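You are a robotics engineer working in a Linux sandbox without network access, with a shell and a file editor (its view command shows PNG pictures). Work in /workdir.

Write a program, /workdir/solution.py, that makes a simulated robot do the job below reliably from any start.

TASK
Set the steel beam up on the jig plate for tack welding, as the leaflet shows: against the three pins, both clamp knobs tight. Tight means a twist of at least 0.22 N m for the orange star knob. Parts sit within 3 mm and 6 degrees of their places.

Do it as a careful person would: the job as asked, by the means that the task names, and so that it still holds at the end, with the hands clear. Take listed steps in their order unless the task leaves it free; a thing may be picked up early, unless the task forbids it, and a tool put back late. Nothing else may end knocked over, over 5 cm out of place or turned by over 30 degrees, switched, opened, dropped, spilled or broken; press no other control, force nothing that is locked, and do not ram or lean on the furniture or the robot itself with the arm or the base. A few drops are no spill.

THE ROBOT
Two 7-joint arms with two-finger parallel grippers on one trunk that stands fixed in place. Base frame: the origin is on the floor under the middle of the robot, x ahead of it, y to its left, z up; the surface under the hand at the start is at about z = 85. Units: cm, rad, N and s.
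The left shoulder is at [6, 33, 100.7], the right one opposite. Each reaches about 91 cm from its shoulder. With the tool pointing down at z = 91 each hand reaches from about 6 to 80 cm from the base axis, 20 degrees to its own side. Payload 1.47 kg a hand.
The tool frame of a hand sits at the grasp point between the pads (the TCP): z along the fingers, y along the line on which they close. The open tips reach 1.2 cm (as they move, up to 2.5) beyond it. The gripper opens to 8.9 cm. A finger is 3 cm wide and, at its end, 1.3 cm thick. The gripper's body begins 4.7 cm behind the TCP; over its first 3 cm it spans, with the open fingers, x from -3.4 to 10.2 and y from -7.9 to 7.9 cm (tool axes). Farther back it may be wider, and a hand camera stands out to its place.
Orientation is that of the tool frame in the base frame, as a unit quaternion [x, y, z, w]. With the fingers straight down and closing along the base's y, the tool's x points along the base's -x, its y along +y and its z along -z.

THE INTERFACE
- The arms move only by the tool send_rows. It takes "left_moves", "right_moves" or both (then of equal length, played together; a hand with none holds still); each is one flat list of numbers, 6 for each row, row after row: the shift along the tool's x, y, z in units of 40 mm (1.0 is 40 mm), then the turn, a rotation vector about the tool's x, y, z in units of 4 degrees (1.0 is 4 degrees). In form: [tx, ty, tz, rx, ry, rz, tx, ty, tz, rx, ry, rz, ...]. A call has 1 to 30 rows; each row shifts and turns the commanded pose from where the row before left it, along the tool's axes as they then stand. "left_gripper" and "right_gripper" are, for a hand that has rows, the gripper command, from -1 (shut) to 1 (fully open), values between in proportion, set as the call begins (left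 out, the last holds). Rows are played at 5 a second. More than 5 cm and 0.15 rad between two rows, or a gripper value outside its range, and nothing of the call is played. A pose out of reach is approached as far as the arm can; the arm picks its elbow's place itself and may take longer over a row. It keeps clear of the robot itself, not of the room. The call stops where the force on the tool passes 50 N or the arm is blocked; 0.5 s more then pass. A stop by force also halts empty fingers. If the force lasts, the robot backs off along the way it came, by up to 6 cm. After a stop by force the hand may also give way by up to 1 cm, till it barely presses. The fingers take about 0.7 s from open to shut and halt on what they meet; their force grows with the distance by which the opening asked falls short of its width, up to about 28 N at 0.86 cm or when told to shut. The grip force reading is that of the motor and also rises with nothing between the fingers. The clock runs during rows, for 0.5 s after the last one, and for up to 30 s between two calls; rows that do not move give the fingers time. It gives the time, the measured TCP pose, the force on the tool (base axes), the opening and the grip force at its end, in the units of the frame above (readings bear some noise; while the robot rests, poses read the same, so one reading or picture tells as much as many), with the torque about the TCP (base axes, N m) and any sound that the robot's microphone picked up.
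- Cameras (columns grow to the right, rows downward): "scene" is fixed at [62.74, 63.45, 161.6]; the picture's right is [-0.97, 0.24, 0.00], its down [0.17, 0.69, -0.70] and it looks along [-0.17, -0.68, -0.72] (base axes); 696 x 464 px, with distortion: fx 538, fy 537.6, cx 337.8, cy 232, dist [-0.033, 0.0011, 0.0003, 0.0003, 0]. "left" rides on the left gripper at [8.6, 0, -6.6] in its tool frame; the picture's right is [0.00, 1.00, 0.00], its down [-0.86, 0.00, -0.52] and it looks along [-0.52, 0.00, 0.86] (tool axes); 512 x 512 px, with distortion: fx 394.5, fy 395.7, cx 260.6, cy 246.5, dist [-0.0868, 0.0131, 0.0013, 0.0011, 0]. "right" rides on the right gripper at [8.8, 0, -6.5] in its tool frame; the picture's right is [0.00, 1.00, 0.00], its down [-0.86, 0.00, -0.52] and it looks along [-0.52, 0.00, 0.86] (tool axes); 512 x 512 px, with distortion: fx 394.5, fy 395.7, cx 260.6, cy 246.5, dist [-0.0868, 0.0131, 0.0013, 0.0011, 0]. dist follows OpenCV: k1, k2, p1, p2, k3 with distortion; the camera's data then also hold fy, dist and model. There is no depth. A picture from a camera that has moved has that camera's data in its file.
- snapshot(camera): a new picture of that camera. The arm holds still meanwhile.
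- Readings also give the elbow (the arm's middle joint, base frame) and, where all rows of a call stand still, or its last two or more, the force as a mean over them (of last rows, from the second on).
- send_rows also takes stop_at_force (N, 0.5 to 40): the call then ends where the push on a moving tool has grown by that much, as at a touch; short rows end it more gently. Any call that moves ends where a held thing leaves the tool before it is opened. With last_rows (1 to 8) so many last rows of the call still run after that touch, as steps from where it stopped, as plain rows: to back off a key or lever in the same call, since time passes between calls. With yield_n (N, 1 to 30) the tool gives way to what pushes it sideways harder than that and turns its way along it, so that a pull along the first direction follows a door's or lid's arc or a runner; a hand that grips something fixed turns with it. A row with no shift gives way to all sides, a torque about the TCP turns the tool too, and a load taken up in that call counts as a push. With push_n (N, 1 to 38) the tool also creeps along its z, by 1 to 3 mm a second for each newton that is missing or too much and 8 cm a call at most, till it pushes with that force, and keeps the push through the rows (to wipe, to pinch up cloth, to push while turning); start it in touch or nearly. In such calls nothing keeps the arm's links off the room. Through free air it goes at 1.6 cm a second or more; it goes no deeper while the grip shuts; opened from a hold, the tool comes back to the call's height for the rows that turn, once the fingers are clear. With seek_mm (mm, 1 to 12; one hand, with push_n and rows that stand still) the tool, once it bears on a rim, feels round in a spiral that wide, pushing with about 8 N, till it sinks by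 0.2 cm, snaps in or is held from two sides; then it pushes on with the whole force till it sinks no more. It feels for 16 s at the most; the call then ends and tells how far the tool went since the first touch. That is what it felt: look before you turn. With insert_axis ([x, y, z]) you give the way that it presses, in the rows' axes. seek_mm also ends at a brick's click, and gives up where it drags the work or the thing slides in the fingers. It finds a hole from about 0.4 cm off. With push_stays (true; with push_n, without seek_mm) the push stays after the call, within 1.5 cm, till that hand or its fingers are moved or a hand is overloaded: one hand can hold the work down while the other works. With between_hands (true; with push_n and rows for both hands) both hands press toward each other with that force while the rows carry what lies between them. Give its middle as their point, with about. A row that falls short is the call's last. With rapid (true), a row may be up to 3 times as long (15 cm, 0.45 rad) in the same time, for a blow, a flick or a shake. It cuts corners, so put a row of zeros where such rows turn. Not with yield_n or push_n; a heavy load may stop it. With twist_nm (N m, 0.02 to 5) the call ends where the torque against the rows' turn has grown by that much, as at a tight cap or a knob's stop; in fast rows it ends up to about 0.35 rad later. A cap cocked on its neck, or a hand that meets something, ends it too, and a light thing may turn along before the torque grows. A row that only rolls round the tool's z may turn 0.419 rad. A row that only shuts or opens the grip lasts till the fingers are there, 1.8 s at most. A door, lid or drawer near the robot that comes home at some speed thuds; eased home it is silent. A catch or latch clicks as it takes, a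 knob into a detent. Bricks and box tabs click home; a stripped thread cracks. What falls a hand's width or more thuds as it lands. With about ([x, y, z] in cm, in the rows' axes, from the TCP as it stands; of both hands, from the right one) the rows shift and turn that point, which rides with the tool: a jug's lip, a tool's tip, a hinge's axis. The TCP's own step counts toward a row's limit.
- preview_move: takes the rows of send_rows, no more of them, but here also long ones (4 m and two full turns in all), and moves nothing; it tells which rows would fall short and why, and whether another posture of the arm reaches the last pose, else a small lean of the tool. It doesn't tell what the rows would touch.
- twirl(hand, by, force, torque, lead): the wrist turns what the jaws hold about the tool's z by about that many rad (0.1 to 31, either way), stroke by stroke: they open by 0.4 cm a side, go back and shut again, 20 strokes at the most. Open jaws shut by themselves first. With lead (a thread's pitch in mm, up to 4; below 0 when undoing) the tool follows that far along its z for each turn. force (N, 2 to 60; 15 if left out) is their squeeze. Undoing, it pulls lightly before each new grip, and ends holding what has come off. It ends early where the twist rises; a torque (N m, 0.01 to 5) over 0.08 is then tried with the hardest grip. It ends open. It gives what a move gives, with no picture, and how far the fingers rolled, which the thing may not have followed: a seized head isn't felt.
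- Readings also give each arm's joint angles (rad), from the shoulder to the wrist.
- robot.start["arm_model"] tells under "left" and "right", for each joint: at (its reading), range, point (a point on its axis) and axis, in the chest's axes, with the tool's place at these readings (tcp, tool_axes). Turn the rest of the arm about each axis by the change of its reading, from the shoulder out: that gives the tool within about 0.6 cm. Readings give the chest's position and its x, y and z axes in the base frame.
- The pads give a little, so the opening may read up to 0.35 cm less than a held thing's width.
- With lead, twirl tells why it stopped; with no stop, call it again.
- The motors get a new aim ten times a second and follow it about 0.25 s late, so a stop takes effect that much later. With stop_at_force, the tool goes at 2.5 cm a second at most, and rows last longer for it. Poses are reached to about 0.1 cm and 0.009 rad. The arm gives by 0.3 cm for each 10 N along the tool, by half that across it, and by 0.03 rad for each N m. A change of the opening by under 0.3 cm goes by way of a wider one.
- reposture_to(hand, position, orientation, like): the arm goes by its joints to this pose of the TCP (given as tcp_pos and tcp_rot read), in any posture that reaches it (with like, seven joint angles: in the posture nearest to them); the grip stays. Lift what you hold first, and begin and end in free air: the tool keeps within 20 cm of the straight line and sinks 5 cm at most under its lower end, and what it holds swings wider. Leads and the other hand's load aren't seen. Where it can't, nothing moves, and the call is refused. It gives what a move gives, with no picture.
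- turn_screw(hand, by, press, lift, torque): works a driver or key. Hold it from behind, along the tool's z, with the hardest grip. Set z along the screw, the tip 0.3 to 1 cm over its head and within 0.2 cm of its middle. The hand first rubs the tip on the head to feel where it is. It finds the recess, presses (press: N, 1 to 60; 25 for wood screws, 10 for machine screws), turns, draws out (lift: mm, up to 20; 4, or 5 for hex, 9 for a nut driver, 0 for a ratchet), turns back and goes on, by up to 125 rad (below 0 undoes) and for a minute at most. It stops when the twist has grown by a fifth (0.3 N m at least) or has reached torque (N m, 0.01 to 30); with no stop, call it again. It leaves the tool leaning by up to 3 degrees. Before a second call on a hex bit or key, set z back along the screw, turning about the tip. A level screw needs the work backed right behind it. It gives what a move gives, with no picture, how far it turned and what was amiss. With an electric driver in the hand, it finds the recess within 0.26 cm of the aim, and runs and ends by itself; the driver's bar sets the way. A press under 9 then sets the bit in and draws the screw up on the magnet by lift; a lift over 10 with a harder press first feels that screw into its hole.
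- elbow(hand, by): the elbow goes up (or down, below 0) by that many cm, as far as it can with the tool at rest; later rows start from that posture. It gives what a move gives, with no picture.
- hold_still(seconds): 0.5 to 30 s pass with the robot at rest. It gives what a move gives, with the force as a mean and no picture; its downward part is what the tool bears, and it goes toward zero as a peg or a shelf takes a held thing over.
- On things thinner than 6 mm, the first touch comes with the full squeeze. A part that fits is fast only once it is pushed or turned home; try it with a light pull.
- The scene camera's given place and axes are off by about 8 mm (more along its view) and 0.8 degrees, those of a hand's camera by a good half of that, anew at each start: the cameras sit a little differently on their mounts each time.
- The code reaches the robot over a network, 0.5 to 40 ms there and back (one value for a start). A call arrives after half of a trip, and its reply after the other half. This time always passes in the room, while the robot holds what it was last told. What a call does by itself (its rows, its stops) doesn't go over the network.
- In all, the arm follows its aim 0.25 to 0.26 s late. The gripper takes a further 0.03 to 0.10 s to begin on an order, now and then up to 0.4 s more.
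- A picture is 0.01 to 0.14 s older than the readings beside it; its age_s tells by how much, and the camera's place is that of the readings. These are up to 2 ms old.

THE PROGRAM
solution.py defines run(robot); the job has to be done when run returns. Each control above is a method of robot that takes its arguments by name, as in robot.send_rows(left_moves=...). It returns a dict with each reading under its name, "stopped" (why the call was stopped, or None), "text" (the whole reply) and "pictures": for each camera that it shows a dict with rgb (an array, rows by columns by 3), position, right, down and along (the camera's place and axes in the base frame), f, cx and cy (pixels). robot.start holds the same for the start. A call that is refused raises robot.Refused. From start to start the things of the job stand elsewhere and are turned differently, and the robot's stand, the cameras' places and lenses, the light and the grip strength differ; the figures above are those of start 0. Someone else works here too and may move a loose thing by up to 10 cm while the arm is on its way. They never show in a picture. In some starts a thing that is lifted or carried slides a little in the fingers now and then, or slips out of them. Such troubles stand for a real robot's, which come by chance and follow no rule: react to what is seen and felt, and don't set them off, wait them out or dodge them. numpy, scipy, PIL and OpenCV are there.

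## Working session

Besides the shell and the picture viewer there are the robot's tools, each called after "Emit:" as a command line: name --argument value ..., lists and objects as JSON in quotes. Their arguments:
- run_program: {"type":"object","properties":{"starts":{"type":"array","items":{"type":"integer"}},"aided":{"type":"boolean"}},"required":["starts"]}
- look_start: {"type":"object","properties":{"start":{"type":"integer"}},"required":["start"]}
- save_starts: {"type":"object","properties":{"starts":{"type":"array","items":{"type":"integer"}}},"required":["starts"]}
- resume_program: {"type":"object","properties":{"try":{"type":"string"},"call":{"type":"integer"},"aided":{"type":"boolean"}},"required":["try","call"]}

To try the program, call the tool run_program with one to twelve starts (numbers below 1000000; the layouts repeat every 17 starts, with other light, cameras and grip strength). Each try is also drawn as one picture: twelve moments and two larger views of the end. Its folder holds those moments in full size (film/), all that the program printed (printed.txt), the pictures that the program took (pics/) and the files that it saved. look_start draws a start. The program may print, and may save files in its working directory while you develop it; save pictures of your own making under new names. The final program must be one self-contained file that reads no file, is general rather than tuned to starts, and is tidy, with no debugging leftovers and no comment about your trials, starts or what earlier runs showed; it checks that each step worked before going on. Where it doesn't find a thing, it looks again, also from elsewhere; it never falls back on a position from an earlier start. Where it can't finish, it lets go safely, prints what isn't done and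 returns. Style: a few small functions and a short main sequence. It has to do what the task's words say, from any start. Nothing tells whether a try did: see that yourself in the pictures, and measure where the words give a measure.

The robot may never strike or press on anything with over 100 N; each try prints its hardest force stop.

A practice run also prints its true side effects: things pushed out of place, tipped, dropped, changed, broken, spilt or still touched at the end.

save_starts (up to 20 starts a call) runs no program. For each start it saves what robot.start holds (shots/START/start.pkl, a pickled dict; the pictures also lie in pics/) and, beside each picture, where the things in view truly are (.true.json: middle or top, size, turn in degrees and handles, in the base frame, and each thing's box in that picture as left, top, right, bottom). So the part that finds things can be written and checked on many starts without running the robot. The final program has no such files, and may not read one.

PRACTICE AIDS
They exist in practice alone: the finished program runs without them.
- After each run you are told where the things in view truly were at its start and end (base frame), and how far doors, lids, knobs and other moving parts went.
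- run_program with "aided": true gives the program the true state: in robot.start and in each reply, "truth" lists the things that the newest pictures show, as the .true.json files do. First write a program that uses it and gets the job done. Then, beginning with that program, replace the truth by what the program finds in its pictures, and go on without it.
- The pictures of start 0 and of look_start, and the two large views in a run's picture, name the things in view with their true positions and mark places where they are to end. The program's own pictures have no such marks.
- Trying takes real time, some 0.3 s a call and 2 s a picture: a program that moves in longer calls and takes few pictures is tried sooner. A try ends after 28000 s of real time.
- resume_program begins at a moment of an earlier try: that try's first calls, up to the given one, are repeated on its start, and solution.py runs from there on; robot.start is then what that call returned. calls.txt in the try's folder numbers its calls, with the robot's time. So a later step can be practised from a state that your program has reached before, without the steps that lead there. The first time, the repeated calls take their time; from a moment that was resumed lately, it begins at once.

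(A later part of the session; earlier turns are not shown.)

```bash
cd /workdir/dev; cat src/a_* src/b_* src/c_*
```

```text
"""Sets a steel beam up on a jig plate and clamps it, in the order of the leaflet.

Every part is known by its shape. The hand camera is calibrated on the plate's rings, parts are
found by fitting their edges to pictures, and each part is carried, felt into its place and checked.
Lengths are in cm; a pose is a 4 x 4 matrix in the base frame.
"""
import collections
import contextlib
import functools
import itertools
from dataclasses import dataclass

import cv2
import numpy as np
from numpy.linalg import inv, norm
from scipy.spatial import ConvexHull
from scipy.spatial.transform import Rotation


class Trouble(Exception):
    """A step did not work out."""


# ---------------------------------------------------------------- geometry

UP = np.array([0.0, 0.0, 1.0])


def shift(x=0.0, y=0.0, z=0.0):
    pose = np.eye(4)
    pose[:3, 3] = x, y, z
    return pose


def twist(step):
    """The pose given by a shift and a rotation vector."""
    pose = shift(*step[:3])
    pose[:3, :3] = cv2.Rodrigues(np.array(step[3:], float))[0]
    return pose


def turn(x=0.0, y=0.0, z=0.0):
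    """A rotation vector in degrees, as a pose."""
    return twist([0, 0, 0, *np.radians([x, y, z])])


def about(point, motion):
    return shift(*point) @ motion @ shift(*-np.asarray(point))


def carry(pose, points):
    """Some points, moved by a pose (or by each of many)."""
    return np.asarray(points, float) @ pose[..., :3, :3].swapaxes(-1, -2) + (pose[:3, 3] if pose.ndim == 2 else pose[:, None, :3, 3])


def unit(v):
    return v / (norm(v, axis=-1, keepdims=True) + 1e-12)


def rotvec(pose):
    return Rotation.from_matrix(pose[:3, :3]).as_rotvec()


def heading(pose):
    return np.degrees(np.arctan2(pose[1, 0], pose[0, 0]))


def angle(a, b):
    return np.degrees(np.arccos(np.clip(unit(a) @ unit(b), -1, 1)))


def grid(*axes):
    return np.array(list(itertools.product(*axes)), float)


def circle(radius, z, x=0.0, y=0.0, sides=24):
    a = np.linspace(0, 2 * np.pi, sides, endpoint=False)
    return np.c_[x + radius * np.cos(a), y + radius * np.sin(a), np.full(sides, z)]


def rectangle(xs, ys, z):
    return grid(xs, ys, [z])[[0, 1, 3, 2]]


def barrel(radius, z0, z1, x=0.0, y=0.0):
    return np.vstack([circle(radius, z, x, y, 10) for z in (z0, z1)])


def faces(corners):
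    """The planes that bound the convex hull of some points, always twelve of them."""
    planes = np.unique(ConvexHull(corners).equations.round(5), axis=0)
    return np.resize(planes, (12, 4))


def depth_outside(points, solids):
    """How far each point is outside the nearest solid (below 0: inside)."""
    heights = np.c_[points, np.ones(len(points))] @ solids.reshape(-1, 4).T
    return heights.reshape(len(points), -1, 12).max(2).min(1)


def hidden(points, eye, solids):
    """Which points a solid hides from the eye."""
    planes = solids.reshape(-1, 4)
    here = (points @ planes[:, :3].T + planes[:, 3] + 0.03).reshape(len(points), -1, 12)
    there = (planes[:, :3] @ eye + planes[:, 3] + 0.03).reshape(-1, 12)
    crossing = here / (here - there + 1e-9)
    enter = np.where(here >= there, crossing, 0).max(2).clip(0)
    leave = np.where(here < there, crossing, 1).min(2).clip(max=1)
    return (leave > enter).any(1)


# ---------------------------------------------------------------- the things, by their shapes

def edge_points(loops, spacing=0.3):
    """Points along closed outlines, and the direction of the outline at each."""
    points, tangents = [], []
    for loop in loops:
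        sides = [loop] if len(loop) == 2 else zip(loop, np.roll(loop, -1, axis=0))
        for a, b in sides:
            count = max(1, round(norm(b - a) / spacing))
            points += [a + (b - a) * (i + 0.5) / count for i in range(count)]
            tangents += [unit(b - a)] * count
    return np.array(points), np.array(tangents)


def prism(outline, through):
    """The edges of an outline drawn out along a vector."""
    outline = np.array(outline, float)
    return [outline, outline + through] + [np.array([p, p + through]) for p in outline]


class Shape:
    """Convex blocks, visible edges and round sides (radius, bottom, top) of a kind of thing."""

    def __init__(self, name, blocks, edges, rounds=(), folds=1, flips=False, spacing=0.3):
        self.name, self.blocks, self.rounds, self.folds = name, blocks, rounds, folds
        self.corners = np.vstack(blocks)
        self.solids = np.array([faces(b) for b in blocks])
        self.points, self.tangents = edge_points(edges, spacing)
        self.centre = (self.corners.min(0) + self.corners.max(0)) / 2
        self.cloud = np.vstack([self.corners, self.points])
        self.radius = norm(self.corners - self.centre, axis=1).max()
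        self.symmetries = np.array([turn(z=yaw) @ about(self.centre, turn(x=flip))
                                    for flip in (0, 180)[:1 + flips] for yaw in range(0, 360, 360 // (folds or 24))])

    def outline(self, eye):
        """Edge points and their directions, with the round sides as they look from the eye."""
        points, tangents = [self.points], [self.tangents]
        for radius, z0, z1 in self.rounds:
            spread = np.arccos(min(1.0, radius / (norm(eye[:2]) + 1e-9)))
            for a in np.arctan2(eye[1], eye[0]) + np.array([-spread, spread]):
                side = grid([radius * np.cos(a)], [radius * np.sin(a)], np.arange(z0 + 0.15, z1, 0.25))
                points.append(side)
                tangents.append(np.tile(UP, (len(side), 1)))
        return np.vstack(points), np.vstack(tangents)


PIN_HOLES = [(-5, 7.5), (5, 7.5), (-10, 2.5)]
POST_HOLES = [(-5, -7.5), (5, -7.5)]
STUDS = [(-5, -2.5), (5, -2.5)]
STUD_TOP = 3.7
PLATE_THICKNESS, BOARD_THICKNESS = 1.9, 2.0
HALF_BEAM = 8.68
NOTCH = 7.35


def box_edges(xs, ys, zs):
    return prism(rectangle(xs, ys, zs[0]), (zs[1] - zs[0]) * UP)


def plate_shapes():
    """The plate with the edges by which it is found, and the same with all its edges."""
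    body = (-12.5, 12.5), (-10, 10), (0, -PLATE_THICKNESS)
    studs = [barrel(r, 0, top, *at) for at in STUDS for r, top in ((0.42, STUD_TOP), (0.75, 0.5))]
    rings = [circle(r, 0, *at) for at in PIN_HOLES + POST_HOLES for r in (0.91, 1.65)]
    holes = [circle(0.8, 0, *at) for at in grid(range(-10, 11, 5), (-7.5, -2.5, 2.5, 7.5))]
    return (Shape("jig plate", [grid(*body)] + studs, rings + box_edges(*body)[:1], spacing=1.0),
            Shape("jig plate", [grid(*body)] + studs, box_edges(*body) + holes))


def board_shapes():
    """The board with the edges by which it is found, and the same with all its edges."""
    boxes = [((-16, 16), (-14.5, 14.5), (0, -BOARD_THICKNESS))]
    boxes += [((x - 0.4, x + 0.4), ys, (0, 0.9)) for x in (-12.6, 0.55) for ys in ((8.1, 12.9), (-2.2, -0.2))]
    boxes += [((x - 0.9, x + 0.9), (-4.5, -3.6), (0, 1.4)) for x in (7.5, 12.5)]
    blocks, edges = [grid(*box) for box in boxes], [edge for box in boxes for edge in box_edges(*box)]
    slots = [rectangle((-15, 3), (3.3, 4.1), 0)] + [rectangle((x - 0.4, x + 0.4), (7.1, 12.9), 0) for x in (7.5, 12.5)]
    return Shape("parts board", blocks, edges[:1], folds=2, spacing=0.6), Shape("parts board", blocks, edges + slots)


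def turned_shape(name, *steps):
    """Round steps on a shank with a tapered end."""
    rounds = [(0.77, -1.2, 0), *steps]
    rims = [circle(r, z) for r, z0, z1 in rounds for z in (z0, z1)] + [circle(0.6, -1.4)]
    return Shape(name, [barrel(*r) for r in ((0.77, -1.4, 0), *steps)], rims, rounds, folds=0)


def flange_shape(name, half_width, slot_at):
    xs, ys = (-HALF_BEAM, HALF_BEAM), (-half_width, half_width)
    slots = [rectangle((x - 1.28, x + 1.28), (-0.39, 0.39), z) for x in (-slot_at, slot_at) for z in (0, 0.6)]
    return Shape(name, [grid(xs, ys, (0, 0.6))], box_edges(xs, ys, (0, 0.6)) + slots, folds=2, flips=True)


def web_shape():
    half = [(2.3, 0), (2.3, -0.5), (4.7, -0.5), (4.7, 0), (HALF_BEAM, 0), (HALF_BEAM, 4.5), (7.75, 4.5),
            (7.7, 2.3), (7.0, 2.3), (6.95, 4.5), (3.4, 4.5), (3.4, 4.95), (1.0, 4.95), (1.0, 4.5)]
    outline = [(x, -0.3, z) for x, z in half + [(-x, z) for x, z in half[::-1]]]
    blocks = [((-HALF_BEAM, HALF_BEAM), (0, 2.3)), ((-6.95, 6.95), (2.3, 4.5))]
    for s in (-1, 1):
        blocks += [((7.7 * s, HALF_BEAM * s), (2.3, 4.5)), ((s, 3.4 * s), (4.5, 4.95)), ((2.3 * s, 4.7 * s), (-0.5, 0))]
    return Shape("web", [grid(xs, (-0.3, 0.3), zs) for xs, zs in blocks], prism(outline, [0, 0.6, 0]), folds=2)


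def gusset_shape():
    half = [(0.35, 2.3), (0.35, 0), (2.7, 0), (2.7, 0.3), (1.3, 4.4)]
    outline = np.array([(-0.3, y, z) for y, z in half + [(-y, z) for y, z in half[::-1]]])
    return Shape("gusset", [np.vstack([outline, outline + [0.6, 0, 0]])], prism(outline, [0.6, 0, 0]),
                 folds=2, spacing=0.2)


def strap_shape():
    outline = [(-1.08, y, z) for y, z in [(-6.2, 0), (3.35, 0), (3.35, -1.4), (4.25, -1.4), (4.25, 1), (-6.2, 1)]]
    holes = [circle(0.48, z, 0, y, 16) for y in (0, -5) for z in (0, 1)]
    blocks = [grid((-1.08, 1.08), (-6.2, 4.25), (0, 1)), grid((-1.08, 1.08), (3.35, 4.25), (-1.4, 0))]
    return Shape("clamp strap", blocks, prism(outline, [2.16, 0, 0]) + holes)


def knob_shape():
    a = np.radians(np.arange(0, 360, 7.5))
    off = (a + np.pi / 6) % (np.pi / 3) - np.pi / 6
    rims = [circle(0.88, 0)]
    for lobe, z in ((0.67, 2.58), (0.7, 1.25)):
        radius = 1.03 * np.cos(off) + np.sqrt(lobe ** 2 - (1.03 * np.sin(off)) ** 2)
        rims.append(np.c_[radius * np.cos(a), radius * np.sin(a), np.full(len(a), z)])
    blocks = [barrel(0.88, 0, 1.25), np.vstack([circle(1.7, z, sides=6) for z in (1.25, 2.6)])]
    return Shape("star knob", blocks, rims, [(0.88, 0, 1.25)], folds=6)


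def slab_shape(name, corners):
    return Shape(name, [corners], [corners], spacing=5.0)


PLATE, WHOLE_PLATE = plate_shapes()
BOARD, WHOLE_BOARD = board_shapes()
PIN = turned_shape("locating pin", (1.21, 0.02, 2.98))
POST = turned_shape("heel post", (1.13, 0.04, 2.0), (0.37, 2.0, 2.75))
WIDE, NARROW = flange_shape("wide flange", 2.8, 3.5), flange_shape("narrow flange", 1.39, 2.2)
WEB, GUSSET, STRAP, KNOB = web_shape(), gusset_shape(), strap_shape(), knob_shape()


@dataclass(eq=False)
class Thing:
    shape: Shape
    pose: np.ndarray
    step: object = None  # the step by which it was set into the jig

    @property
    def solids(self):
        return self.shape.solids @ inv(self.pose)

    @property
    def corners(self):
        return carry(self.pose, self.shape.corners)

    @property
    def cloud(self):
        return carry(self.pose, self.shape.cloud)

    @property
    def centre(self):
        return carry(self.pose, self.shape.centre)


def tip_depth(opening):
    """How far the fingertips reach beyond the TCP."""
    return np.sqrt(5.9 ** 2 - (opening / 2 - 0.8) ** 2) - 3.41


def finger_blocks(opening):
    """Pads and linkages in the tool frame, each as its eight corners."""
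    inner, tip = opening / 2, tip_depth(opening)
    blocks = []
    for side in (-1, 1):
        pad = grid((-1.55, 1.55), (inner, inner + 1.35), (tip - 4.3, tip))
        link = np.vstack([rectangle((-1.7, 1.7), (inner + 0.1, inner + 1.7), tip - 3.6),
                          rectangle((-1.7, 1.7), (min(inner + 0.6, 2.0), max(inner + 3.6, 5.6)), tip - 7.2)])
        blocks += [pad * [1, side, 1], link * [1, side, 1]]
    return blocks


@functools.cache
def hand_shape(opening):
    """Fingers, palm, camera and wrist in the tool frame."""
    blocks = finger_blocks(opening) + [grid((-3.4, 3.4), (-7.9, 7.9), (-12, -4.7)),
                                       grid((3, 11.3), (-3.5, 3.5), (-11, -4.7)),
                                       grid((-5.6, 5.6), (-5.6, 5.6), (-30, -8))]
    lines = [np.array(pair) for block in blocks for pair in itertools.combinations(block, 2)]
    return Shape("hand", blocks, lines, spacing=1.2)


def gap(one, other):
    """About how far two things are apart (below 0: they overlap)."""
    return min(depth_outside(a.cloud, b.solids).min() for a, b in ((one, other), (other, one)))


def mismatch(shape, pose, other):
    """How far the farthest corner of a shape moves from one pose to another, whichever way round it is taken."""
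    change = inv(pose) @ other @ shape.symmetries - np.eye(4)
    return norm(change[:, :3, :3] @ shape.corners.T + change[:, :3, 3:], axis=1).max(1).min()


class Relief:
    """How high some things stand, as a map of the room before the robot."""
    CELL, CORNER, SIZE = 0.2, np.array([0, -70]), np.array([600, 750])

    def __init__(self, things):
        self.maps = {0: np.zeros(self.SIZE[::-1], np.float32)}
        for thing in things:
            for block, planes in zip(thing.shape.blocks, thing.solids):
                self.add(carry(thing.pose, block), planes[planes[:, 2] > 0.05])

    def cells(self, points):
        return np.rint((points[..., :2] - self.CORNER) / self.CELL).astype(np.int32)

    def add(self, corners, roofs):
        covered = cv2.fillConvexPoly(np.zeros(self.SIZE[::-1], np.uint8), cv2.convexHull(self.cells(corners)), 1)
        rows, columns = np.nonzero(covered)
        places = np.c_[columns, rows] * self.CELL + self.CORNER
        tops = (-(places @ roofs[:, :2].T + roofs[:, 3]) / roofs[:, 2]).min(1).clip(max=corners[:, 2].max())
        self.maps[0][rows, columns] = np.maximum(self.maps[0][rows, columns], tops)

    def depths(self, points, margin=0):
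        """How far each point is below the highest thing within a margin round it."""
        if margin not in self.maps:
            disc = cv2.getStructuringElement(cv2.MORPH_ELLIPSE, (2 * round(margin / self.CELL) + 1,) * 2)
            self.maps[margin] = cv2.dilate(self.maps[0], disc)
        cells = self.cells(points).clip(0, self.SIZE - 1)
        return self.maps[margin][cells[..., 1], cells[..., 0]] - points[..., 2]
# ---------------------------------------------------------------- seeing

class View:
    """One picture: where it was taken from, its colour gradients, and the fingers that show in it."""

    def __init__(self, picture, mount=None, tool=None, opening=0.0):
        axes = np.array([picture["right"], picture["down"], picture["along"]], float).T
        self.stated = shift(*picture["position"])
        self.stated[:3, :3] = Rotation.from_matrix(axes).as_matrix()
        self.mount = np.eye(4) if mount is None else mount
        self.focus = np.array([picture["f"], picture.get("fy", picture["f"])])
        self.middle = np.array([picture["cx"], picture["cy"]])
        self.dist = picture.get("dist", np.zeros(5))
        self.colour = cv2.GaussianBlur(np.asarray(picture["rgb"], np.float32), (0, 0), 0.8)
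        self.size = np.array(self.colour.shape[1::-1])
        self.slopes = [cv2.Sobel(self.colour, cv2.CV_32F, 1 - i, i, scale=1 / 8) for i in (0, 1)]
        gx, gy = self.slopes
        power = (gx * gx + gy * gy).sum(2)
        self.faint = float(np.clip(2.5 * np.sqrt(np.percentile(power, 40)), 3.0, 7.0))
        doubled = np.dstack([(gx * gx - gy * gy).sum(2), 2 * (gx * gy).sum(2)])
        self.edges = doubled / (power + (2 * self.faint) ** 2)[..., None]
        self.tool = tool  #dbg
        self.finger_corners = [] if tool is None else [carry(tool, b) for b in finger_blocks(opening)]
        self.fingers = np.reshape([faces(b) - [0, 0, 0, 0.12] for b in self.finger_corners], (-1, 12, 4))

    @property
    def camera(self):
        return self.stated @ self.mount

    def project(self, points, camera=None):
        local = carry(inv(self.camera if camera is None else camera), points)
        x, y = np.moveaxis((local[..., :2] / local[..., 2:].clip(0.1)).clip(-1.3, 1.3), -1, 0)
        k1, k2, p1, p2, k3 = self.dist
        r2 = x * x + y * y
        bend = 1 + r2 * (k1 + r2 * (k2 + r2 * k3))
        u = x * bend + 2 * p1 * x * y + p2 * (r2 + 2 * x * x)
        v = y * bend + p1 * (r2 + 2 * y * y) + 2 * p2 * x * y
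        return np.stack([u, v], -1) * self.focus + self.middle

    def shows(self, points, solids=()):
        pixels = self.project(points)
        seen = ((pixels > 4) & (pixels < self.size - 5)).all(-1)
        blockers = np.concatenate([self.fingers, *solids])
        if seen.any() and len(blockers):
            seen[seen] = ~hidden(points[seen], self.camera[:3, 3], blockers)
        return seen

    def trace(self, thing, others):
        """The thing's visible edge points (in its own frame), their pixels and their normals in the picture."""
        points, tangents = thing.shape.outline(carry(inv(thing.pose), self.camera[:3, 3]))
        solids = [thing.solids] + [t.solids for t in others if t is not thing]
        seen = self.shows(carry(thing.pose, points), solids)
        points, tangents = points[seen], tangents[seen]
        pixels = self.project(carry(thing.pose, points))
        along = unit(self.project(carry(thing.pose, points + 0.02 * tangents)) - pixels)
        return points, pixels, along[:, ::-1] * [1, -1]

    def strange_edges(self, known, blur):
        """The edges that no known thing accounts for, spread out, and where the fingers leave the view free."""
        strange, free = np.ones(self.size[::-1], np.float32), np.ones(self.size[::-1], np.float32)
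        for thing in known:
            for pixel in self.trace(thing, known)[1]:
                cv2.circle(strange, np.rint(pixel).astype(int).tolist(), 3, 0, -1)
        for block in self.finger_corners:
            outline = cv2.convexHull(self.project(block).astype(np.int32))
            cv2.polylines(cv2.fillConvexPoly(free, outline, 0), [outline], True, 0, 9)
        spread = cv2.GaussianBlur(self.edges * (strange * free)[..., None], (0, 0), blur)
        spread /= np.hypot(norm(spread, axis=2), 0.6 / (1 + blur))[..., None]
        return np.dstack([spread, free])

    def nearest_edges(self, pixels, normals, reach):
        """How far along each normal the likeliest edge lies, and how clear it is (0 to 1)."""
        steps = np.arange(-reach - 0.5, reach + 0.6, 0.25)
        spots = pixels[:, None] + normals[:, None] * steps[:, None]
        gx, gy = (sample(g, spots, cv2.INTER_CUBIC) for g in self.slopes)
        nx, ny = normals.T[:, :, None, None]
        across, along = norm(gx * nx + gy * ny, axis=2), norm(gx * ny - gy * nx, axis=2)
        peak = (across >= np.roll(across, 1, 1)) & (across >= np.roll(across, -1, 1)) & (across > 1.7 * along)
        peak[:, [0, -1]] = False
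        clear = peak * across ** 2 / (across ** 2 + self.faint ** 2)
        best = (clear * across ** 0.3 * np.exp(-0.5 * (steps / reach) ** 2)).argmax(1)
        return steps[best], clear[np.arange(len(best)), best]

    def edge_score(self, outlines, normals):
        """How well each of many outlines, all with the same normals, lies on the edges of the picture."""
        nx, ny = normals.T
        return (sample(self.edges, outlines) * np.c_[nx * nx - ny * ny, 2 * nx * ny]).sum((1, 2)) / (len(normals) + 6)

    def best_offset(self, pixels, normals, reach):
        """The shift in the picture that lays an outline best on the edges there."""
        offsets = grid(*[np.arange(-reach, reach + 1, 1.5)] * 2)
        return offsets[np.argmax(self.edge_score(pixels + offsets[:, None], normals) - 0.02 * norm(offsets, axis=1) / reach)]


def sample(image, pixels, method=cv2.INTER_LINEAR):
    return cv2.remap(image, np.asarray(pixels, np.float32), None, method)


RESTING = np.array([1, 1, 0, 0, 0, 0.2])
LOOSE = np.array([1, 1, 0.5, 0.2, 0.2, 0.2])
LEANING = np.array([0.08, 0.08, 0, 0.04, 0.005, 0.01])
MOUNT = np.array([0.5, 0.5, 0.5, 0.01, 0.01, 0.01])
FIXED = np.zeros(6)


def align(things, views, others, spread, frame=None, mount_spread=FIXED, capture=0, reaches=(4, 3, 2, 2)):
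    """Moves things, as one body, and perhaps the camera's mount till their edges lie on those in the views.

    spread says how far the body may be off, along and about the axes of frame (level, if none is given).
    """
    frame = shift(*things[0].centre) if frame is None else frame
    poses, mount = [t.pose for t in things], views[0].mount.copy()
    scale = np.r_[spread, mount_spread]
    if len(things) == 1 and not things[0].shape.folds and abs(frame[:3, 2] @ poses[0][:3, 2]) > 0.9:
        scale[5] = 0
    free = np.flatnonzero(scale)

    def settle(x):
        step = np.zeros(12)
        step[free] = x * scale[free]
        for thing, pose in zip(things, poses):
            thing.pose = frame @ twist(step[:6]) @ inv(frame) @ pose
        if mount_spread.any():
            views[0].mount[:] = mount @ twist(step[6:])

    def misfit(x):
        settle(x)
        return np.concatenate([((v.project(carry(t.pose, points)) - found) * normals).sum(1)
                               for v, t, points, found, normals, _ in matches])

    x = np.zeros(len(free))
    for number, reach in enumerate(reaches):
        matches = match_edges(things, views, others, reach, capture if number == 0 else 0)
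        if not matches:
            break
        clear = np.concatenate([m[-1] for m in matches])
        first = misfit(x)
        slopes = np.array([misfit(x + 1e-3 * e) - first for e in np.eye(len(x))]).T / 1e-3
        change, weight = np.zeros(len(x)), 0.3 * clear
        for width in (2.0, 1.0, 0.5, 0.3, 0.3):
            normal = slopes.T * weight
            change = -np.linalg.solve(normal @ slopes + np.eye(len(x)), normal @ first + x)
            weight = 0.3 * clear / (1 + ((first + slopes @ change) / (width * reach)) ** 2)
        x = x + change
        settle(x)


def match_edges(things, views, others, reach, capture):
    """For each thing in each view: edge points, where they were found, their normals and how clear they are."""
    matches = []
    for view in views:
        traces = [(t, *view.trace(t, others)) for t in things]
        traces = [t for t in traces if len(t[1]) >= 8]
        offset = np.zeros(2)
        if capture and traces:
            offset = view.best_offset(*(np.vstack([t[i] for t in traces]) for i in (2, 3)), capture)
        for thing, points, pixels, normals in traces:
            distance, clear = view.nearest_edges(pixels + offset, normals, reach)
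            matches.append((view, thing, points, pixels + offset + normals * distance[:, None], normals, clear))
    return matches


def agreement(things, views, others):
    """The share of the things' visible edges that the views show where they should be."""
    clear = [m[-1] for m in match_edges(things, views, others, 1.0, 0)]
    return float(np.concatenate(clear).sum() / (sum(map(len, clear)) + 6)) if clear else 0.0


class EdgeField:
    """How clearly some views show an edge at each point of a box over the bench, for any direction of that edge."""

    def __init__(self, views, centre, half, heights, cell, known=(), relief=None):
        steps = np.arange(-half, half, cell)
        self.cell, self.corner = cell, np.array([centre[0] - half, centre[1] - half, heights[0]])
        self.size, self.sights, self.layers = np.array([len(steps), len(steps), len(heights)]), [], {}
        points = np.stack(np.meshgrid(heights, centre[1] + steps, centre[0] + steps, indexing="ij")[::-1], -1)
        points, seen = points.reshape(-1, len(steps), 3), 0
        for view in views:
            local = carry(inv(view.camera), points).astype(np.float32)
            blur = 0.45 * cell * view.focus[0] / norm(view.camera[:3, 3] - centre)
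            cosine, sine, free = cv2.split(sample(view.strange_edges(known, blur), view.project(points)))
            self.sights.append((view.camera[:3, :3], *cv2.split(local[..., :2] / local[..., 2:].clip(1)), cosine, sine))
            seen = seen + free
        self.scale = 100 / (0.5 + np.maximum(seen, 0.6 * len(views)))
        if relief:
            self.scale *= relief.depths(points) < 0

    def along(self, way):
        """The clearness in per cent of edges that run along a vector of whole numbers; below 0 where edges cross it."""
        way = max(tuple(way), tuple(-w for w in way))
        if way not in self.layers:
            total = 0
            for axes, x, y, cosine, sine in self.sights:
                tx, ty, tz = (unit(np.array(way)) @ axes).tolist()
                u, v = tx - x * tz, ty - y * tz
                total = total + (cosine * (v * v - u * u) - 2 * sine * u * v) / (u * u + v * v + 0.1)
            self.layers[way] = (total * self.scale).astype(np.int16).reshape(self.size[::-1])
        return self.layers[way]

    def best_place(self, points, tangents):
        """The shift that lays edge points best on the edges in the box, with its score."""
        cells = np.rint(points / self.cell).astype(int)
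        low = cells.min(0)
        nx, ny, nz = (self.size - (cells.max(0) - low)).tolist()
        if min(nx, ny, nz) < 1:
            return 0.0, self.corner
        total = np.zeros((nz, ny, nx), np.int16)
        for (x, y, z), way in zip((cells - low).tolist(), np.rint(3 * tangents).astype(int).tolist()):
            total += self.along(way)[z:z + nz, y:y + ny, x:x + nx]
        at = np.unravel_index(total.argmax(), total.shape)
        return total[at] / (100 * (len(points) + 10)), self.corner + self.cell * (at[::-1] - low)

    def search(self, shape, tilts=(np.eye(4),), count=1):
        """The likeliest poses, with their scores, of a shape that is tilted in one of some ways and turned any way."""
        found, distinct = [], []
        for tilt in tilts:
            points, tangents = seen_from_above(shape, tilt)
            span = 360 / (shape.folds or 360) if abs(tilt[2, 2]) > 0.999 else 360
            for yaw in np.arange(0, span, min(90 * self.cell / shape.radius, 12)):
                spin = turn(z=yaw)
                score, place = self.best_place(carry(spin, points), carry(spin, tangents))
                found.append((score, shift(*place) @ spin @ tilt))
        for score, pose in sorted(found, key=lambda f: -f[0]):
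            if all(mismatch(shape, pose, other) > 1 for _, other in distinct):
                distinct.append((score, pose))
            if len(distinct) == count:
                break
        return distinct


def seen_from_above(shape, tilt):
    """Some of the edge points of a tilted shape that show from all round above it."""
    points, tangents = shape.outline(100 * tilt[2, :3])
    eyes = carry(inv(tilt), circle(40, 100, sides=4))
    kept = np.flatnonzero(sum(hidden(points, eye, shape.solids) for eye in eyes) <= 1)
    kept = kept[::1 + len(kept) // (90 if shape.radius < 12 else 250)]
    return carry(tilt, points[kept]), carry(tilt, tangents[kept])


@functools.cache
def all_tilts(shape):
    """Enough tilts of a shape to come near to any way in which it can lie."""
    n = np.arange(1500)
    z, a = 1 - (2 * n + 1) / len(n), 2.39996 * n
    ups = np.vstack([np.eye(3)[::-1], -np.eye(3), np.c_[np.sqrt(1 - z * z)[:, None] * np.c_[np.cos(a), np.sin(a)], z]])
    corners, tilts, known = shape.corners - shape.centre, [], np.full((1, len(shape.corners)), np.inf)
    for up in ups:
        if np.ptp(corners @ up) < 8 and abs(known - corners @ up).max(1).min() > min(0.9, 0.25 * shape.radius):
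            known = np.vstack([known] + [corners @ (up @ s[:3, :3]) for s in shape.symmetries])
            tilts.append(turn(*unit(np.cross(up, UP) + [1e-6, 0, 0]) * angle(up, UP)))
    return tilts
```

```bash
cd /workdir/dev; cat src/d_* src/e_*
```

```text
# ---------------------------------------------------------------- the arms

DOWN = turn(x=180)
HAND, CRANK, STRETCH = 24.68, 7.6, 64.87
CAMERA_SLANT = np.radians(31)
CAMERA_AT = np.array([8.7, 0, -6.55])


def raised(pose, height):
    return shift(z=height) @ pose


def moved(pose, offset):
    return shift(*offset) @ pose


def eased(count):
    """Shares of a way, for about that many rows at full speed, that start and end gently."""
    pace = np.r_[0.45, np.ones(max(int(np.ceil(count - 0.9)), 0)), 0.45]
    return np.cumsum(pace) / pace.sum()


def rows_through(start, poses):
    """The rows that take the tool from a pose through some others."""
    rows = []
    for before, pose in zip([start, *poses], poses):
        step = inv(before) @ pose
        count = int(max(norm(step[:3, 3]) / 4.9, norm(rotvec(step)) / 0.148)) + 1
        part = twist([0, 0, 0, *rotvec(step) / count])[:3, :3]
        rows += [np.r_[step[:3, 3] @ np.linalg.matrix_power(part, i) / 4, rotvec(step) / np.radians(4)] / count
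                 for i in range(count)]
    return rows


@dataclass
class Hold:
    """The width between the pads and the pose of the tool in the part's frame."""
    width: float
    tool: np.ndarray
    cost: float = 0.0
    final: bool = False  # whether the part can be set into the jig like this
    rough: bool = False  # whether the part may have turned between the pads

    @property
    def room(self):
        """How far over other things the part is carried."""
        return 4.0 if self.rough else 1.2


class Arm:
    """One arm with its gripper, its camera and what it holds."""

    def __init__(self, robot, side):
        self.robot, self.side = robot, side
        self.shoulder = np.add(robot.start["chest position"], robot.start["arm_model"][side]["point"][0])
        self.outward = np.sign(self.shoulder[1])
        self.mount = np.eye(4)
        self.load = self.hold = None
        self.read(robot.start)

    def read(self, reply):
        self.pose = shift(*reply[self.side + "_tcp_pos"])
        self.pose[:3, :3] = Rotation.from_quat(reply[self.side + "_tcp_rot"]).as_matrix()
        self.opening = reply[self.side + "_gripper_width"]
        self.joints = np.array(reply[self.side + "_joint angles"])
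        self.force, self.torque = np.array(reply[self.side + "_force"]), np.array(reply[self.side + "_wrist_torque"])
        if self.load:
            self.load.pose = self.pose @ inv(self.hold.tool)
        return reply

    @property
    def hand(self):
        return Thing(hand_shape(round(self.opening, 1)), self.pose)

    def spare_reach(self, tool):
        """How much farther the arm could stretch at this pose (or at each of many)."""
        axis = tool[..., :3, 2]
        wrist = tool[..., :3, 3] - HAND * axis - self.shoulder
        return STRETCH - np.hypot((wrist * axis).sum(-1), norm(np.cross(wrist, axis), axis=-1) - CRANK)

    @property
    def easy_roll(self):
        return np.clip(self.roll(self.pose), 60, 300)

    def bearing(self, position):
        back = self.shoulder - position
        return np.degrees(np.arctan2(back[..., 1], back[..., 0]))

    def roll(self, tool):
        """The hand's turn about its axis. The wrist cannot pass 0, where the camera is toward the shoulder."""
        x = tool[..., :2, 0] + tool[..., :2, 2] * tool[..., 2:3, 0] / (1.0001 - tool[..., 2:3, 2])
        return (np.degrees(np.arctan2(x[..., 1], x[..., 0])) - self.bearing(tool[..., :3, 3])) % 360

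    def split(self, tool):
        """A pose as position, lean and roll."""
        lean = unit(np.cross(-UP, tool[:3, 2])) * angle(-UP, tool[:3, 2])
        return np.r_[tool[:3, 3], lean[:2], self.roll(tool)]

    def join(self, q):
        return shift(*q[:3]) @ turn(*q[3:5]) @ turn(z=q[5] + self.bearing(q[:3])) @ DOWN

    def within_reach(self, tool, pivot=None):
        """The pose, leaning outward as far as the arm needs."""
        if pivot is None:
            pivot = (tool @ inv(self.hold.tool))[:3, 3] if self.load else carry(tool, 2 * UP)
        lean = about(pivot, turn(*0.5 * unit(np.cross(pivot - self.shoulder, UP))))
        for _ in range(90):
            if self.spare_reach(tool) > 0.4:
                break
            tool = lean @ tool
        return tool

    def viewpoint(self, target, distance, roll):
        """The pose from which the camera looks at a point."""
        tool = self.join(np.r_[target, 0, 0, roll])
        aimed_at = CAMERA_AT + distance * np.array([-np.sin(CAMERA_SLANT), 0, np.cos(CAMERA_SLANT)])
        return self.within_reach(tool @ shift(*-aimed_at), target)

    def way(self, start, goal, step):
        """Poses from one to another, a row apart."""
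        a, b = self.split(start), self.split(goal)
        swing = norm([*(b - a)[3:5], b[5] + self.bearing(b[:3]) - a[5] - self.bearing(a[:3])
                      - 360 * round((self.bearing(b[:3]) - self.bearing(a[:3])) / 360)])
        return [self.join(a + (b - a) * s) for s in eased(max(norm(b[:3] - a[:3]) / step, swing / 7.5))]

    def play(self, poses, opening=None, **options):
        """Moves through the poses; tells why it stopped, if it did."""
        rows = rows_through(self.pose, poses)
        if opening is not None:
            options[self.side + "_gripper"] = float(np.clip(opening / 4.45 - 1, -1, 1))
        for first in range(0, len(rows), 30):
            options[self.side + "_moves"] = np.ravel(rows[first:first + 30]).tolist()
            stopped = self.read(self.robot.send_rows(**options))["stopped"]
            if self.load and self.opening < self.hold.width - 0.45:
                self.hold = Hold(round(self.opening, 1), self.hold.tool, rough=True)
                raise Trouble(f"the {self.load.shape.name} slipped from the fingers")
            if stopped:
                return stopped
        return None

    def go(self, goal, step, **options):
        """Moves straight to a pose, by so much per row, leaning on the way if it must."""
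        return self.play([self.within_reach(p) for p in self.way(self.pose, goal, step)], **options)

    def slide(self, offset, step=2.0, **options):
        """Shifts the tool by so much per row."""
        count = max(1, int(np.ceil(norm(offset) / step)))
        return self.play([moved(self.pose, offset * (i + 1) / count) for i in range(count)], **options)

    def face_forward(self):
        """Takes the posture in which the elbow leans toward the hand; the hand comes back to its pose."""
        toward = np.radians(self.bearing(self.pose[:3, 3]) % 360 - 180)
        like = [-self.outward * toward, 0.2, 0, 1.6, 0, 1.4, self.joints[6]]
        self.read(self.robot.reposture_to(hand=self.side, position=self.pose[:3, 3].tolist(), like=list(map(float, like)),
                                          orientation=Rotation.from_matrix(self.pose[:3, :3]).as_quat().tolist()))

    def set_opening(self, opening):
        self.play([self.pose], opening)

    def look(self):
        picture = self.robot.snapshot(camera=self.side)["pictures"][self.side]
        return View(picture, self.mount, self.pose, self.opening)
# ---------------------------------------------------------------- what stands where on the bench

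HOLDERS = {
    PIN: [shift(x, -11.5) for x in (-13, -7.4, -1.8)],
    POST: [shift(x, -6) for x in (-13, -7.4)],
    WIDE: [shift(-6, 10.5, 0.9)],
    WEB: [shift(-6, 3.7, -1)],
    NARROW: [shift(-6, -1.2, 0.9)],
    GUSSET: [shift(x, 10, -1.6) for x in (7.5, 12.5)],
    STRAP: [shift(x, -0.5, 1.4) for x in (7.5, 12.5)],
    KNOB: [shift(x, -11.2) for x in (5.4, 12.2)],
}
BENCH_HEIGHT = 85
GONE, LIKELY, SURE, CERTAIN = 0.27, 0.41, 0.47, 0.54  # shares of a thing's edges that the pictures show


@dataclass(eq=False)
class Step:
    """A kind of part and its place in the plate's frame."""
    shape: Shape
    place: np.ndarray


BEAM = shift(-10 + 1.23 + HALF_BEAM, 7.5 - 1.23 - 2.8)
STEPS = ([Step(PIN, shift(*at)) for at in PIN_HOLES]
         + [Step(WIDE, BEAM), Step(WEB, BEAM @ shift(z=0.6))]
         + [Step(GUSSET, BEAM @ shift(x, 0, 0.6)) for x in (-NOTCH, NOTCH)]
         + [Step(POST, shift(*at)) for at in POST_HOLES]
         + [Step(STRAP, shift(*at, 2.0)) for at in STUDS]
         + [Step(KNOB, shift(*at, 3.0)) for at in STUDS]
         + [Step(NARROW, BEAM @ shift(z=5.1))])
ON_BEAM = (WEB, GUSSET, NARROW)


class Bench:
    """The two arms and all that they know of the things before them."""

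    def __init__(self, robot):
        self.robot = robot
        self.arms = self.left, self.right = Arm(robot, "left"), Arm(robot, "right")
        self.plate = self.board = self.at_work = None
        self.parts, self.scenery = [], []
        self.dice, self.failures, self.pulls = np.random.default_rng(0), 0, 0

    @property
    def things(self):
        return [t for t in (self.plate, self.board, *self.parts) if t]

    def fitted(self, *shapes):
        return [p for p in self.parts if p.step and p.shape in shapes]

    def loose(self):
        return [p for p in self.parts if not p.step]

    def missing(self):
        return [s for s, holders in HOLDERS.items() if sum(p.shape is s for p in self.parts) < len(holders)]

    def to_do(self):
        return [step for step in STEPS if all(part.step is not step for part in self.parts)]

    def seat(self, step):
        """Where the part of a step belongs, as the jig now stands."""
        seat = (self.fitted(WIDE)[0].pose @ inv(BEAM) if step.shape in ON_BEAM else self.plate.pose) @ step.place
        if step.shape is NARROW:
            seat[:2, 3] = carry(self.fitted(WEB)[0].pose, 4.7 * UP)[:2]
        return seat

    def relief(self, spared=None, more=()):
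        return Relief(t for t in (*self.things, *self.scenery, *more) if t is not spared)

    def score(self, things, views):
        return agreement(things, views, self.things)

    def cross(self, arm, goal, opening=None):
        """Moves the hand toward a pose, over the things in the way."""
        relief = self.relief(arm.load, [other.hand for other in self.arms if other is not arm])
        cloud = np.vstack([arm.hand.shape.cloud, hand_shape(round(opening or arm.opening, 1)).cloud]
                          + ([carry(inv(arm.hold.tool), arm.load.shape.cloud)] if arm.load else []))
        step, room = (2.0, arm.hold.room) if arm.load else (4.0, 1.2)
        poses = [arm.pose] + arm.way(arm.pose, goal, step)
        for _ in range(2):
            lift = np.array([relief.depths(carry(p, cloud), 1.2).max() + room for p in poses]).clip(0)
            apart = abs(np.subtract.outer(*[np.arange(len(poses))] * 2))
            lift = (lift - 0.6 * step * (apart - 1).clip(0)).max(1)
            poses = [arm.within_reach(raised(p, z)) for p, z in zip(poses, lift)]
        goal = arm.within_reach(goal)
        ends = [arm.way(a, b, step) if norm(a - b) > 0.3 else [b] for a, b in ((arm.pose, poses[0]), (poses[-1], goal))]
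        note('travel', len(poses), max(p[2, 3] for p in poses))  #dbg
        if arm.play([arm.within_reach(p) for p in ends[0] + poses[1:] + ends[1]], opening):
            raise Trouble(f"the {arm.side} hand met something on its way")

    def travel(self, arm, goal, opening=None):
        """Takes the hand to a pose, by way of a better posture if the shoulder winds toward its end."""
        self.cross(arm, goal, opening)
        if abs(arm.joints[0]) > 2.2:
            near = arm.shoulder + 47 * unit((goal[:3, 3] - arm.shoulder) * [1, 1, 0]) + 13 * UP
            self.cross(arm, arm.join(np.r_[near, 0, 0, arm.easy_roll]))
            with contextlib.suppress(self.robot.Refused):
                arm.face_forward()
            self.cross(arm, goal)
        if norm((arm.pose - arm.within_reach(goal))[:3, 3]) > 1.5:
            raise Trouble(f"the {arm.side} hand did not get where it was going")

    def park(self, arm):
        """Draws a hand back, high over its own side of the bench."""
        self.travel(arm, arm.join(np.r_[arm.shoulder + [20, 14 * arm.outward, 14], 0, 0, arm.easy_roll]))

    def views_of(self, target, distance, rolls=None):
        """Pictures of a point from the left hand, one for each roll, the nearest roll first."""
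        arm, views = self.left, []
        for roll in sorted(rolls or [arm.easy_roll], reverse=bool(arm.easy_roll > 180)):
            tool = arm.viewpoint(target, distance, roll)
            lift = self.relief().depths(carry(tool, hand_shape(8.9).cloud), 1.2).max() + 1.5
            self.travel(arm, raised(tool, max(lift, 0)), 8.9)
            views.append(arm.look())
        return views


def sighting(bench, shape, view, centre, half):
    """The likeliest pose of the plate or the board in a square of the bench, with its score."""
    known = [bench.plate] if shape is BOARD else []
    field = EdgeField([view], centre, half, [centre[2]], max(0.25, half / 160), known, Relief(known))
    return field.search(shape)[0]


def sightings(bench, shape, level):
    """Where a big thing seems to be in the first pictures, the likeliest first; then in new views."""
    ahead, pictures = np.array([60, 5, level]), bench.robot.start["pictures"].values()
    for _, pose in sorted((sighting(bench, shape, View(p), ahead, 56) for p in pictures), key=lambda found: -found[0]):
        yield pose
    for x, y in ((60, 20), (50, -10), (55, 40)):
        yield sighting(bench, shape, bench.views_of(np.array([x, y, level]), 45)[0], ahead, 56)[1]


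def find_big(bench, shape, level, distance):
    """Finds the plate or the board, and gives it with close views of it from three sides."""
    for pose in sightings(bench, shape, level):
        if not 25 < norm(pose[:2, 3] - bench.left.shoulder[:2]) < 85:
            continue
        first, *others = (80, 180, 280)[::1 if bench.left.roll(bench.left.pose) < 200 else -1]
        close = bench.views_of(pose[:3, 3], distance, [first])
        thing = Thing(shape, sighting(bench, shape, close[0], pose[:3, 3], 34)[1])
        align([thing], close, [], np.array([1, 1, 0.5, 0.02, 0.02, 0.1]), reaches=(6, 4, 3, 2))
        note('find_big', shape.name, thing.pose[:3, 3], heading(thing.pose), agreement([thing], close, []))  #dbg
        if agreement([thing], close, []) > SURE:
            thing.pose = shift(*thing.pose[:2, 3], level) @ turn(z=heading(thing.pose))
            return thing, close + bench.views_of(thing.pose[:3, 3], distance, others)
    raise Trouble(f"the {shape.name} is not to be seen")


def calibrate(bench, views):
    """Fits the plate's place and the way the camera sits on the hand to views of the plate's rings."""
    for capture in (24, 8, 0):
        align([bench.plate], views, bench.things, RESTING, mount_spread=MOUNT, capture=capture)
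    note('calibrate', bench.plate.pose[:3, 3], heading(bench.plate.pose), views[0].mount[:3, 3], 100 * rotvec(views[0].mount), [bench.score([bench.plate], [v]) for v in views])  #dbg
    if min(bench.score([bench.plate], [view]) for view in views) < 0.6:
        raise Trouble("the views of the jig plate do not agree")


def feel_plate(bench):
    """Touches the plate's face, to know its height."""
    arm = bench.left
    spots = carry(bench.plate.pose, [(0, -5, 0), (0, 0, 0), (0, 5, 0), (-7.5, 5, 0), (7.5, 5, 0)])
    spot = min(spots, key=lambda p: norm(p - arm.shoulder))
    tool = arm.within_reach(arm.join(np.r_[spot + 5 * UP, 0, 0, arm.easy_roll]))
    bench.travel(arm, raised(tool, 3), 0)
    arm.go(raised(tool, -0.5), 2)
    touched = arm.slide(-4 * UP, 0.25, stop_at_force=3)
    height = arm.hand.corners[:, 2].min()
    note('feel', height, arm.force, arm.split(arm.pose))  #dbg
    arm.slide(5 * UP)
    if not touched or abs(height - bench.plate.pose[2, 3]) > 1.5:
        raise Trouble("the jig plate is not to be felt")
    bench.plate.pose[2, 3] = height


def line_beside(board, field, distances, span):
    """The nearest long straight edge on the bench that runs along the board, as its y in the board's frame."""
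    layer = field.along(np.rint(3 * board[:3, 0]).astype(int).tolist())[0].astype(np.float32)
    places = carry(board, grid(span, distances, [0]))[:, :2].reshape(len(span), -1, 2)
    score = sample(layer, (places - field.corner[:2]) / field.cell).mean(0)
    note('line', distances[score.argmax()], score.max(), distances[np.argmax(score > 0.6 * score.max())])  #dbg
    return distances[np.argmax(score > 0.6 * score.max())] if score.max() > 12 else distances[0]


def find_scenery(bench, views):
    """The bench top up to its near edge, and the leaflet, which leans back behind the board."""
    board = raised(bench.board.pose, -BOARD_THICKNESS)
    if board[:2, 1] @ board[:2, 3] < 0:
        board = board @ turn(z=180)
    field = EdgeField(views, (bench.board.centre + bench.plate.centre) / 2, 45, [board[2, 3]], 0.2)
    beside = np.linspace(0, carry(inv(board), bench.plate.centre)[0], 60)
    near = line_beside(board, field, -np.arange(17, 35, 0.1), beside)
    far = line_beside(board, field, np.arange(16, 30, 0.1), beside)
    top = grid((-70, 70), (near, 60), (-4, 0))
    leaflet = np.vstack([rectangle((-50, 50), (far + 0.4 * z, far + 20), z) for z in (0, 28)])
    bench.scenery = [Thing(slab_shape("bench top", top), board), Thing(slab_shape("leaflet", leaflet), board)]


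def in_holders(bench, board, views):
    """The parts that seem to sit in the holders of a board at this pose, with their scores."""
    found, others = [], [bench.plate, Thing(BOARD, board)]
    for shape, holder in ((shape, holder) for shape in bench.missing() for holder in HOLDERS[shape]):
        part = Thing(shape, board @ holder)
        align([part], views, others, RESTING)
        found.append((agreement([part], views, others), part))
    return found


def is_new(bench, part):
    return all(gap(part, p) > -0.3 and norm(part.centre - p.centre) > 1 for p in bench.parts)


def adopt_from_holders(bench, views):
    for score, part in in_holders(bench, bench.board.pose, views):
        if score > SURE and part.shape in bench.missing() and is_new(bench, part):
            note('found', part.shape.name, carry(inv(bench.board.pose), part.pose[:3, 3]), heading(inv(bench.board.pose) @ part.pose), score)  #dbg
            bench.parts.append(part)


def can_lie_so(bench, part):
    """Whether a part bears on something, and is no deeper in anything than a hole could take it."""
    others = [t for t in (*bench.things, *bench.scenery) if t is not part]
    depths = -depth_outside(part.cloud, np.concatenate([t.solids for t in others]))
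    shank = -min(carry(HOLDERS[part.shape][0], part.shape.corners)[:, 2].min(), 0)
    return -1.0 < depths.max() < 0.45 + shank and np.mean(depths > 0.3) < 0.42


def candidates(bench, shape, views, centre, half):
    """Where a part, lying or standing, fits the unexplained edges round a point; the likeliest first."""
    known = bench.things + [Thing(WHOLE_PLATE, bench.plate.pose), Thing(WHOLE_BOARD, bench.board.pose)]
    cell, level = 0.3 if shape.radius < 4 else 0.4, bench.board.pose[2, 3] - BOARD_THICKNESS
    field = EdgeField(views, centre, half + shape.radius, level + np.arange(0.1, 11, cell), cell, known, bench.relief())
    found = []
    for _, pose in field.search(shape, all_tilts(shape), 30):
        part = Thing(shape, pose)
        align([part], views, bench.things, LOOSE, reaches=(6, 4, 3, 2, 2))
        if can_lie_so(bench, part):
            found.append((bench.score([part], views), part))
    note('candidates', shape.name, [(s, p.centre) for s, p in sorted(found, key=lambda f: -f[0])[:2]])  #dbg
    return sorted(found, key=lambda f: -f[0])


def resting_poses(bench, part):
    """The poses near a part's fitted one in which it would stand upright or lie flat."""
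    shape, relief, poses = part.shape, bench.relief(part), []
    for rest in (UPRIGHT, DOWN, *HANDLING[shape].rests):
        pose = max(part.pose @ shape.symmetries, key=lambda p: p[2, :3] @ rest[2, :3])
        up = pose[:3, :3] @ rest[2, :3]
        if angle(up, UP) < 12:
            pose = about(part.centre, turn(*unit(np.cross(up, UP)) * angle(up, UP))) @ pose
            cloud = carry(pose, shape.cloud)
            sunk = min(relief.depths(cloud[cloud[:, 2] < cloud[:, 2].min() + 0.05]), key=abs)
            poses.append(raised(pose, sunk * (abs(sunk) < 0.5)))
    return poses


def examine(bench, part):
    """Fits a loose part's pose to views from two sides, at rest if that fits nearly as well; tells how well it fits."""
    views = bench.views_of(part.centre, 17 + part.shape.radius, (110, 250))
    for capture in (12, 0):
        align([part], views, bench.things, LOOSE, capture=capture)
    fits = [(bench.score([part], views), 0.06, part.pose)]
    for part.pose in resting_poses(bench, part):
        align([part], views, bench.things, RESTING)
        fits.append((bench.score([part], views), 0, part.pose))
    score, _, part.pose = max(fits, key=lambda fit: fit[0] - fit[1])
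    note('examine', part.shape.name, part.centre, 'tilt', angle(part.pose[:3, 2], UP), [f[0] for f in fits], can_lie_so(bench, part))  #dbg
    show(views[-1], bench.things)  #dbg
    return score * can_lie_so(bench, part)


def adopt_from_anywhere(bench, views, centre, half):
    """Examines the likeliest places of the missing parts round a point; gives those left in doubt, with their scores."""
    doubtful = []
    for shape in bench.missing():
        examined = []
        for score, part in candidates(bench, shape, views, centre, half):
            if score < LIKELY or shape not in bench.missing() or len(examined) == 4:
                break
            if is_new(bench, part) and all(mismatch(shape, part.pose, pose) > 1 for pose in examined):
                examined.append(part.pose)
                bench.parts.append(part)
                if (score := examine(bench, part)) < (SURE if shape is KNOB else CERTAIN):
                    doubtful.append((score, bench.parts.pop()))
    return doubtful


def search_bench(bench, near):
    """Looks for the missing parts round a point, then square by square; after a whole round it takes the likeliest."""
    top, doubtful = bench.scenery[0].pose, []
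    first = carry(top, carry(inv(top), near).clip((-38, -14, 1), (12, 14, 1)))
    squares = sorted(carry(top, grid((-38, -16, 6), (-9, 9), [1])), key=lambda c: norm(c - near))
    for rolls in ((60, 140, 220, 300), (50, 110, 180, 250, 310)):
        for centre in [first] + squares:
            if bench.missing():
                doubtful += adopt_from_anywhere(bench, bench.views_of(centre, 30, rolls), centre, 16)
        for score, part in sorted(doubtful, key=lambda found: -found[0]):
            if score > LIKELY and part.shape in bench.missing() and is_new(bench, part):
                bench.parts.append(part)
    if bench.missing():
        raise Trouble("not to be seen: " + ", ".join(shape.name for shape in bench.missing()))


def survey(bench):
    """Finds the plate, the board and the parts."""
    bench.plate, bench.board, bench.parts, bench.left.mount[:] = None, None, [], np.eye(4)
    bench.park(bench.right)
    bench.plate, of_plate = find_big(bench, PLATE, BENCH_HEIGHT + PLATE_THICKNESS, 27)
    calibrate(bench, of_plate)
    feel_plate(bench)
    of_plate += bench.views_of(bench.plate.pose[:3, 3], 42)
    calibrate(bench, of_plate)
    bench.board, of_board = find_big(bench, BOARD, bench.plate.pose[2, 3] - PLATE_THICKNESS + BOARD_THICKNESS, 37)
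    align([bench.board], of_board, [], RESTING, capture=6)
    bench.board.pose = max(bench.board.pose @ BOARD.symmetries,
                           key=lambda pose: sum(score for score, _ in in_holders(bench, pose, of_board)))
    find_scenery(bench, of_plate + of_board)
    adopt_from_holders(bench, of_board)
    adopt_from_anywhere(bench, of_board, bench.board.centre, 20)
    search_bench(bench, carry(bench.scenery[1].pose, (-24, 8, 0)))


def follow(bench, group, views, spread, capture):
    """Fits the place of things that go together to some views, unless that fits badly; tells whether it fits."""
    before = [thing.pose for thing in group]
    align(group, views, bench.things, spread, capture=capture)
    score = bench.score(group, views)
    note('follow', group[0].shape.name, group[0].pose[:3, 3] - before[0][:3, 3], heading(inv(before[0]) @ group[0].pose), score)  #dbg
    if score < SURE:
        for thing, pose in zip(group, before):
            thing.pose = pose
    return score >= SURE


def relocate(bench, base, riders, distance):
    """Finds the plate or the board anew, with the parts on it, and gives the views of it."""
    start, offsets = base.pose, [inv(base.pose) @ rider.pose for rider in riders]
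    for farther in (0, 12):
        views = bench.views_of(start[:3, 3], distance + farther, (110, 250))
        field = EdgeField(views, start[:3, 3], 34, [start[2, 3]], 0.25)
        for _, pose in [(1, start)] + field.search(base.shape, count=6):
            base.pose = min(pose @ BOARD.symmetries, key=lambda p: angle(p[:3, 0], start[:3, 0]))
            align([base], views, [], RESTING, reaches=(6, 4, 3, 2, 2))
            for rider, offset in zip(riders, offsets):
                rider.pose = base.pose @ offset
            note('relocate', base.shape.name, base.pose[:3, 3], heading(base.pose), bench.score([base], views))  #dbg
            if bench.score([base], views) > 0.6:
                return views
    for thing, offset in zip([base, *riders], [np.eye(4), *offsets]):
        thing.pose = start @ offset
    raise Trouble(f"the {base.shape.name} is not to be seen")


def relocate_jig(bench):
    """Finds the plate and the beam on it anew, and forgets the parts that no longer sit there."""
    views = relocate(bench, bench.plate, bench.fitted(*HOLDERS), 27)
    beam = bench.fitted(WIDE, *ON_BEAM)
    if beam and not follow(bench, beam, views, RESTING, 0 if bench.fitted(KNOB) else 24):
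        follow(bench, bench.fitted(WIDE), views, RESTING, 24)
    for part in bench.fitted(WEB, GUSSET):
        align([part], views, bench.things, LEANING, frame=part.pose)
    note('jig', [(part.shape.name[-4:], bench.score([part], views)) for part in bench.fitted(*HOLDERS)], [(inv(bench.fitted(WIDE)[0].pose) @ w.pose @ shift(z=4.7))[:3, 3] for w in bench.fitted(WEB)])  #dbg
    for part in bench.fitted(NARROW) if bench.fitted(KNOB) else bench.fitted(*HOLDERS):
        if bench.score([part], views) < GONE:
            bench.parts.remove(part)


def relocate_board(bench):
    """Finds the board anew, and looks into its empty holders."""
    riders = [p for p in bench.loose() if abs(carry(inv(bench.board.pose), p.centre)[:2]).max() < 16]
    adopt_from_holders(bench, relocate(bench, bench.board, riders, 37))
```

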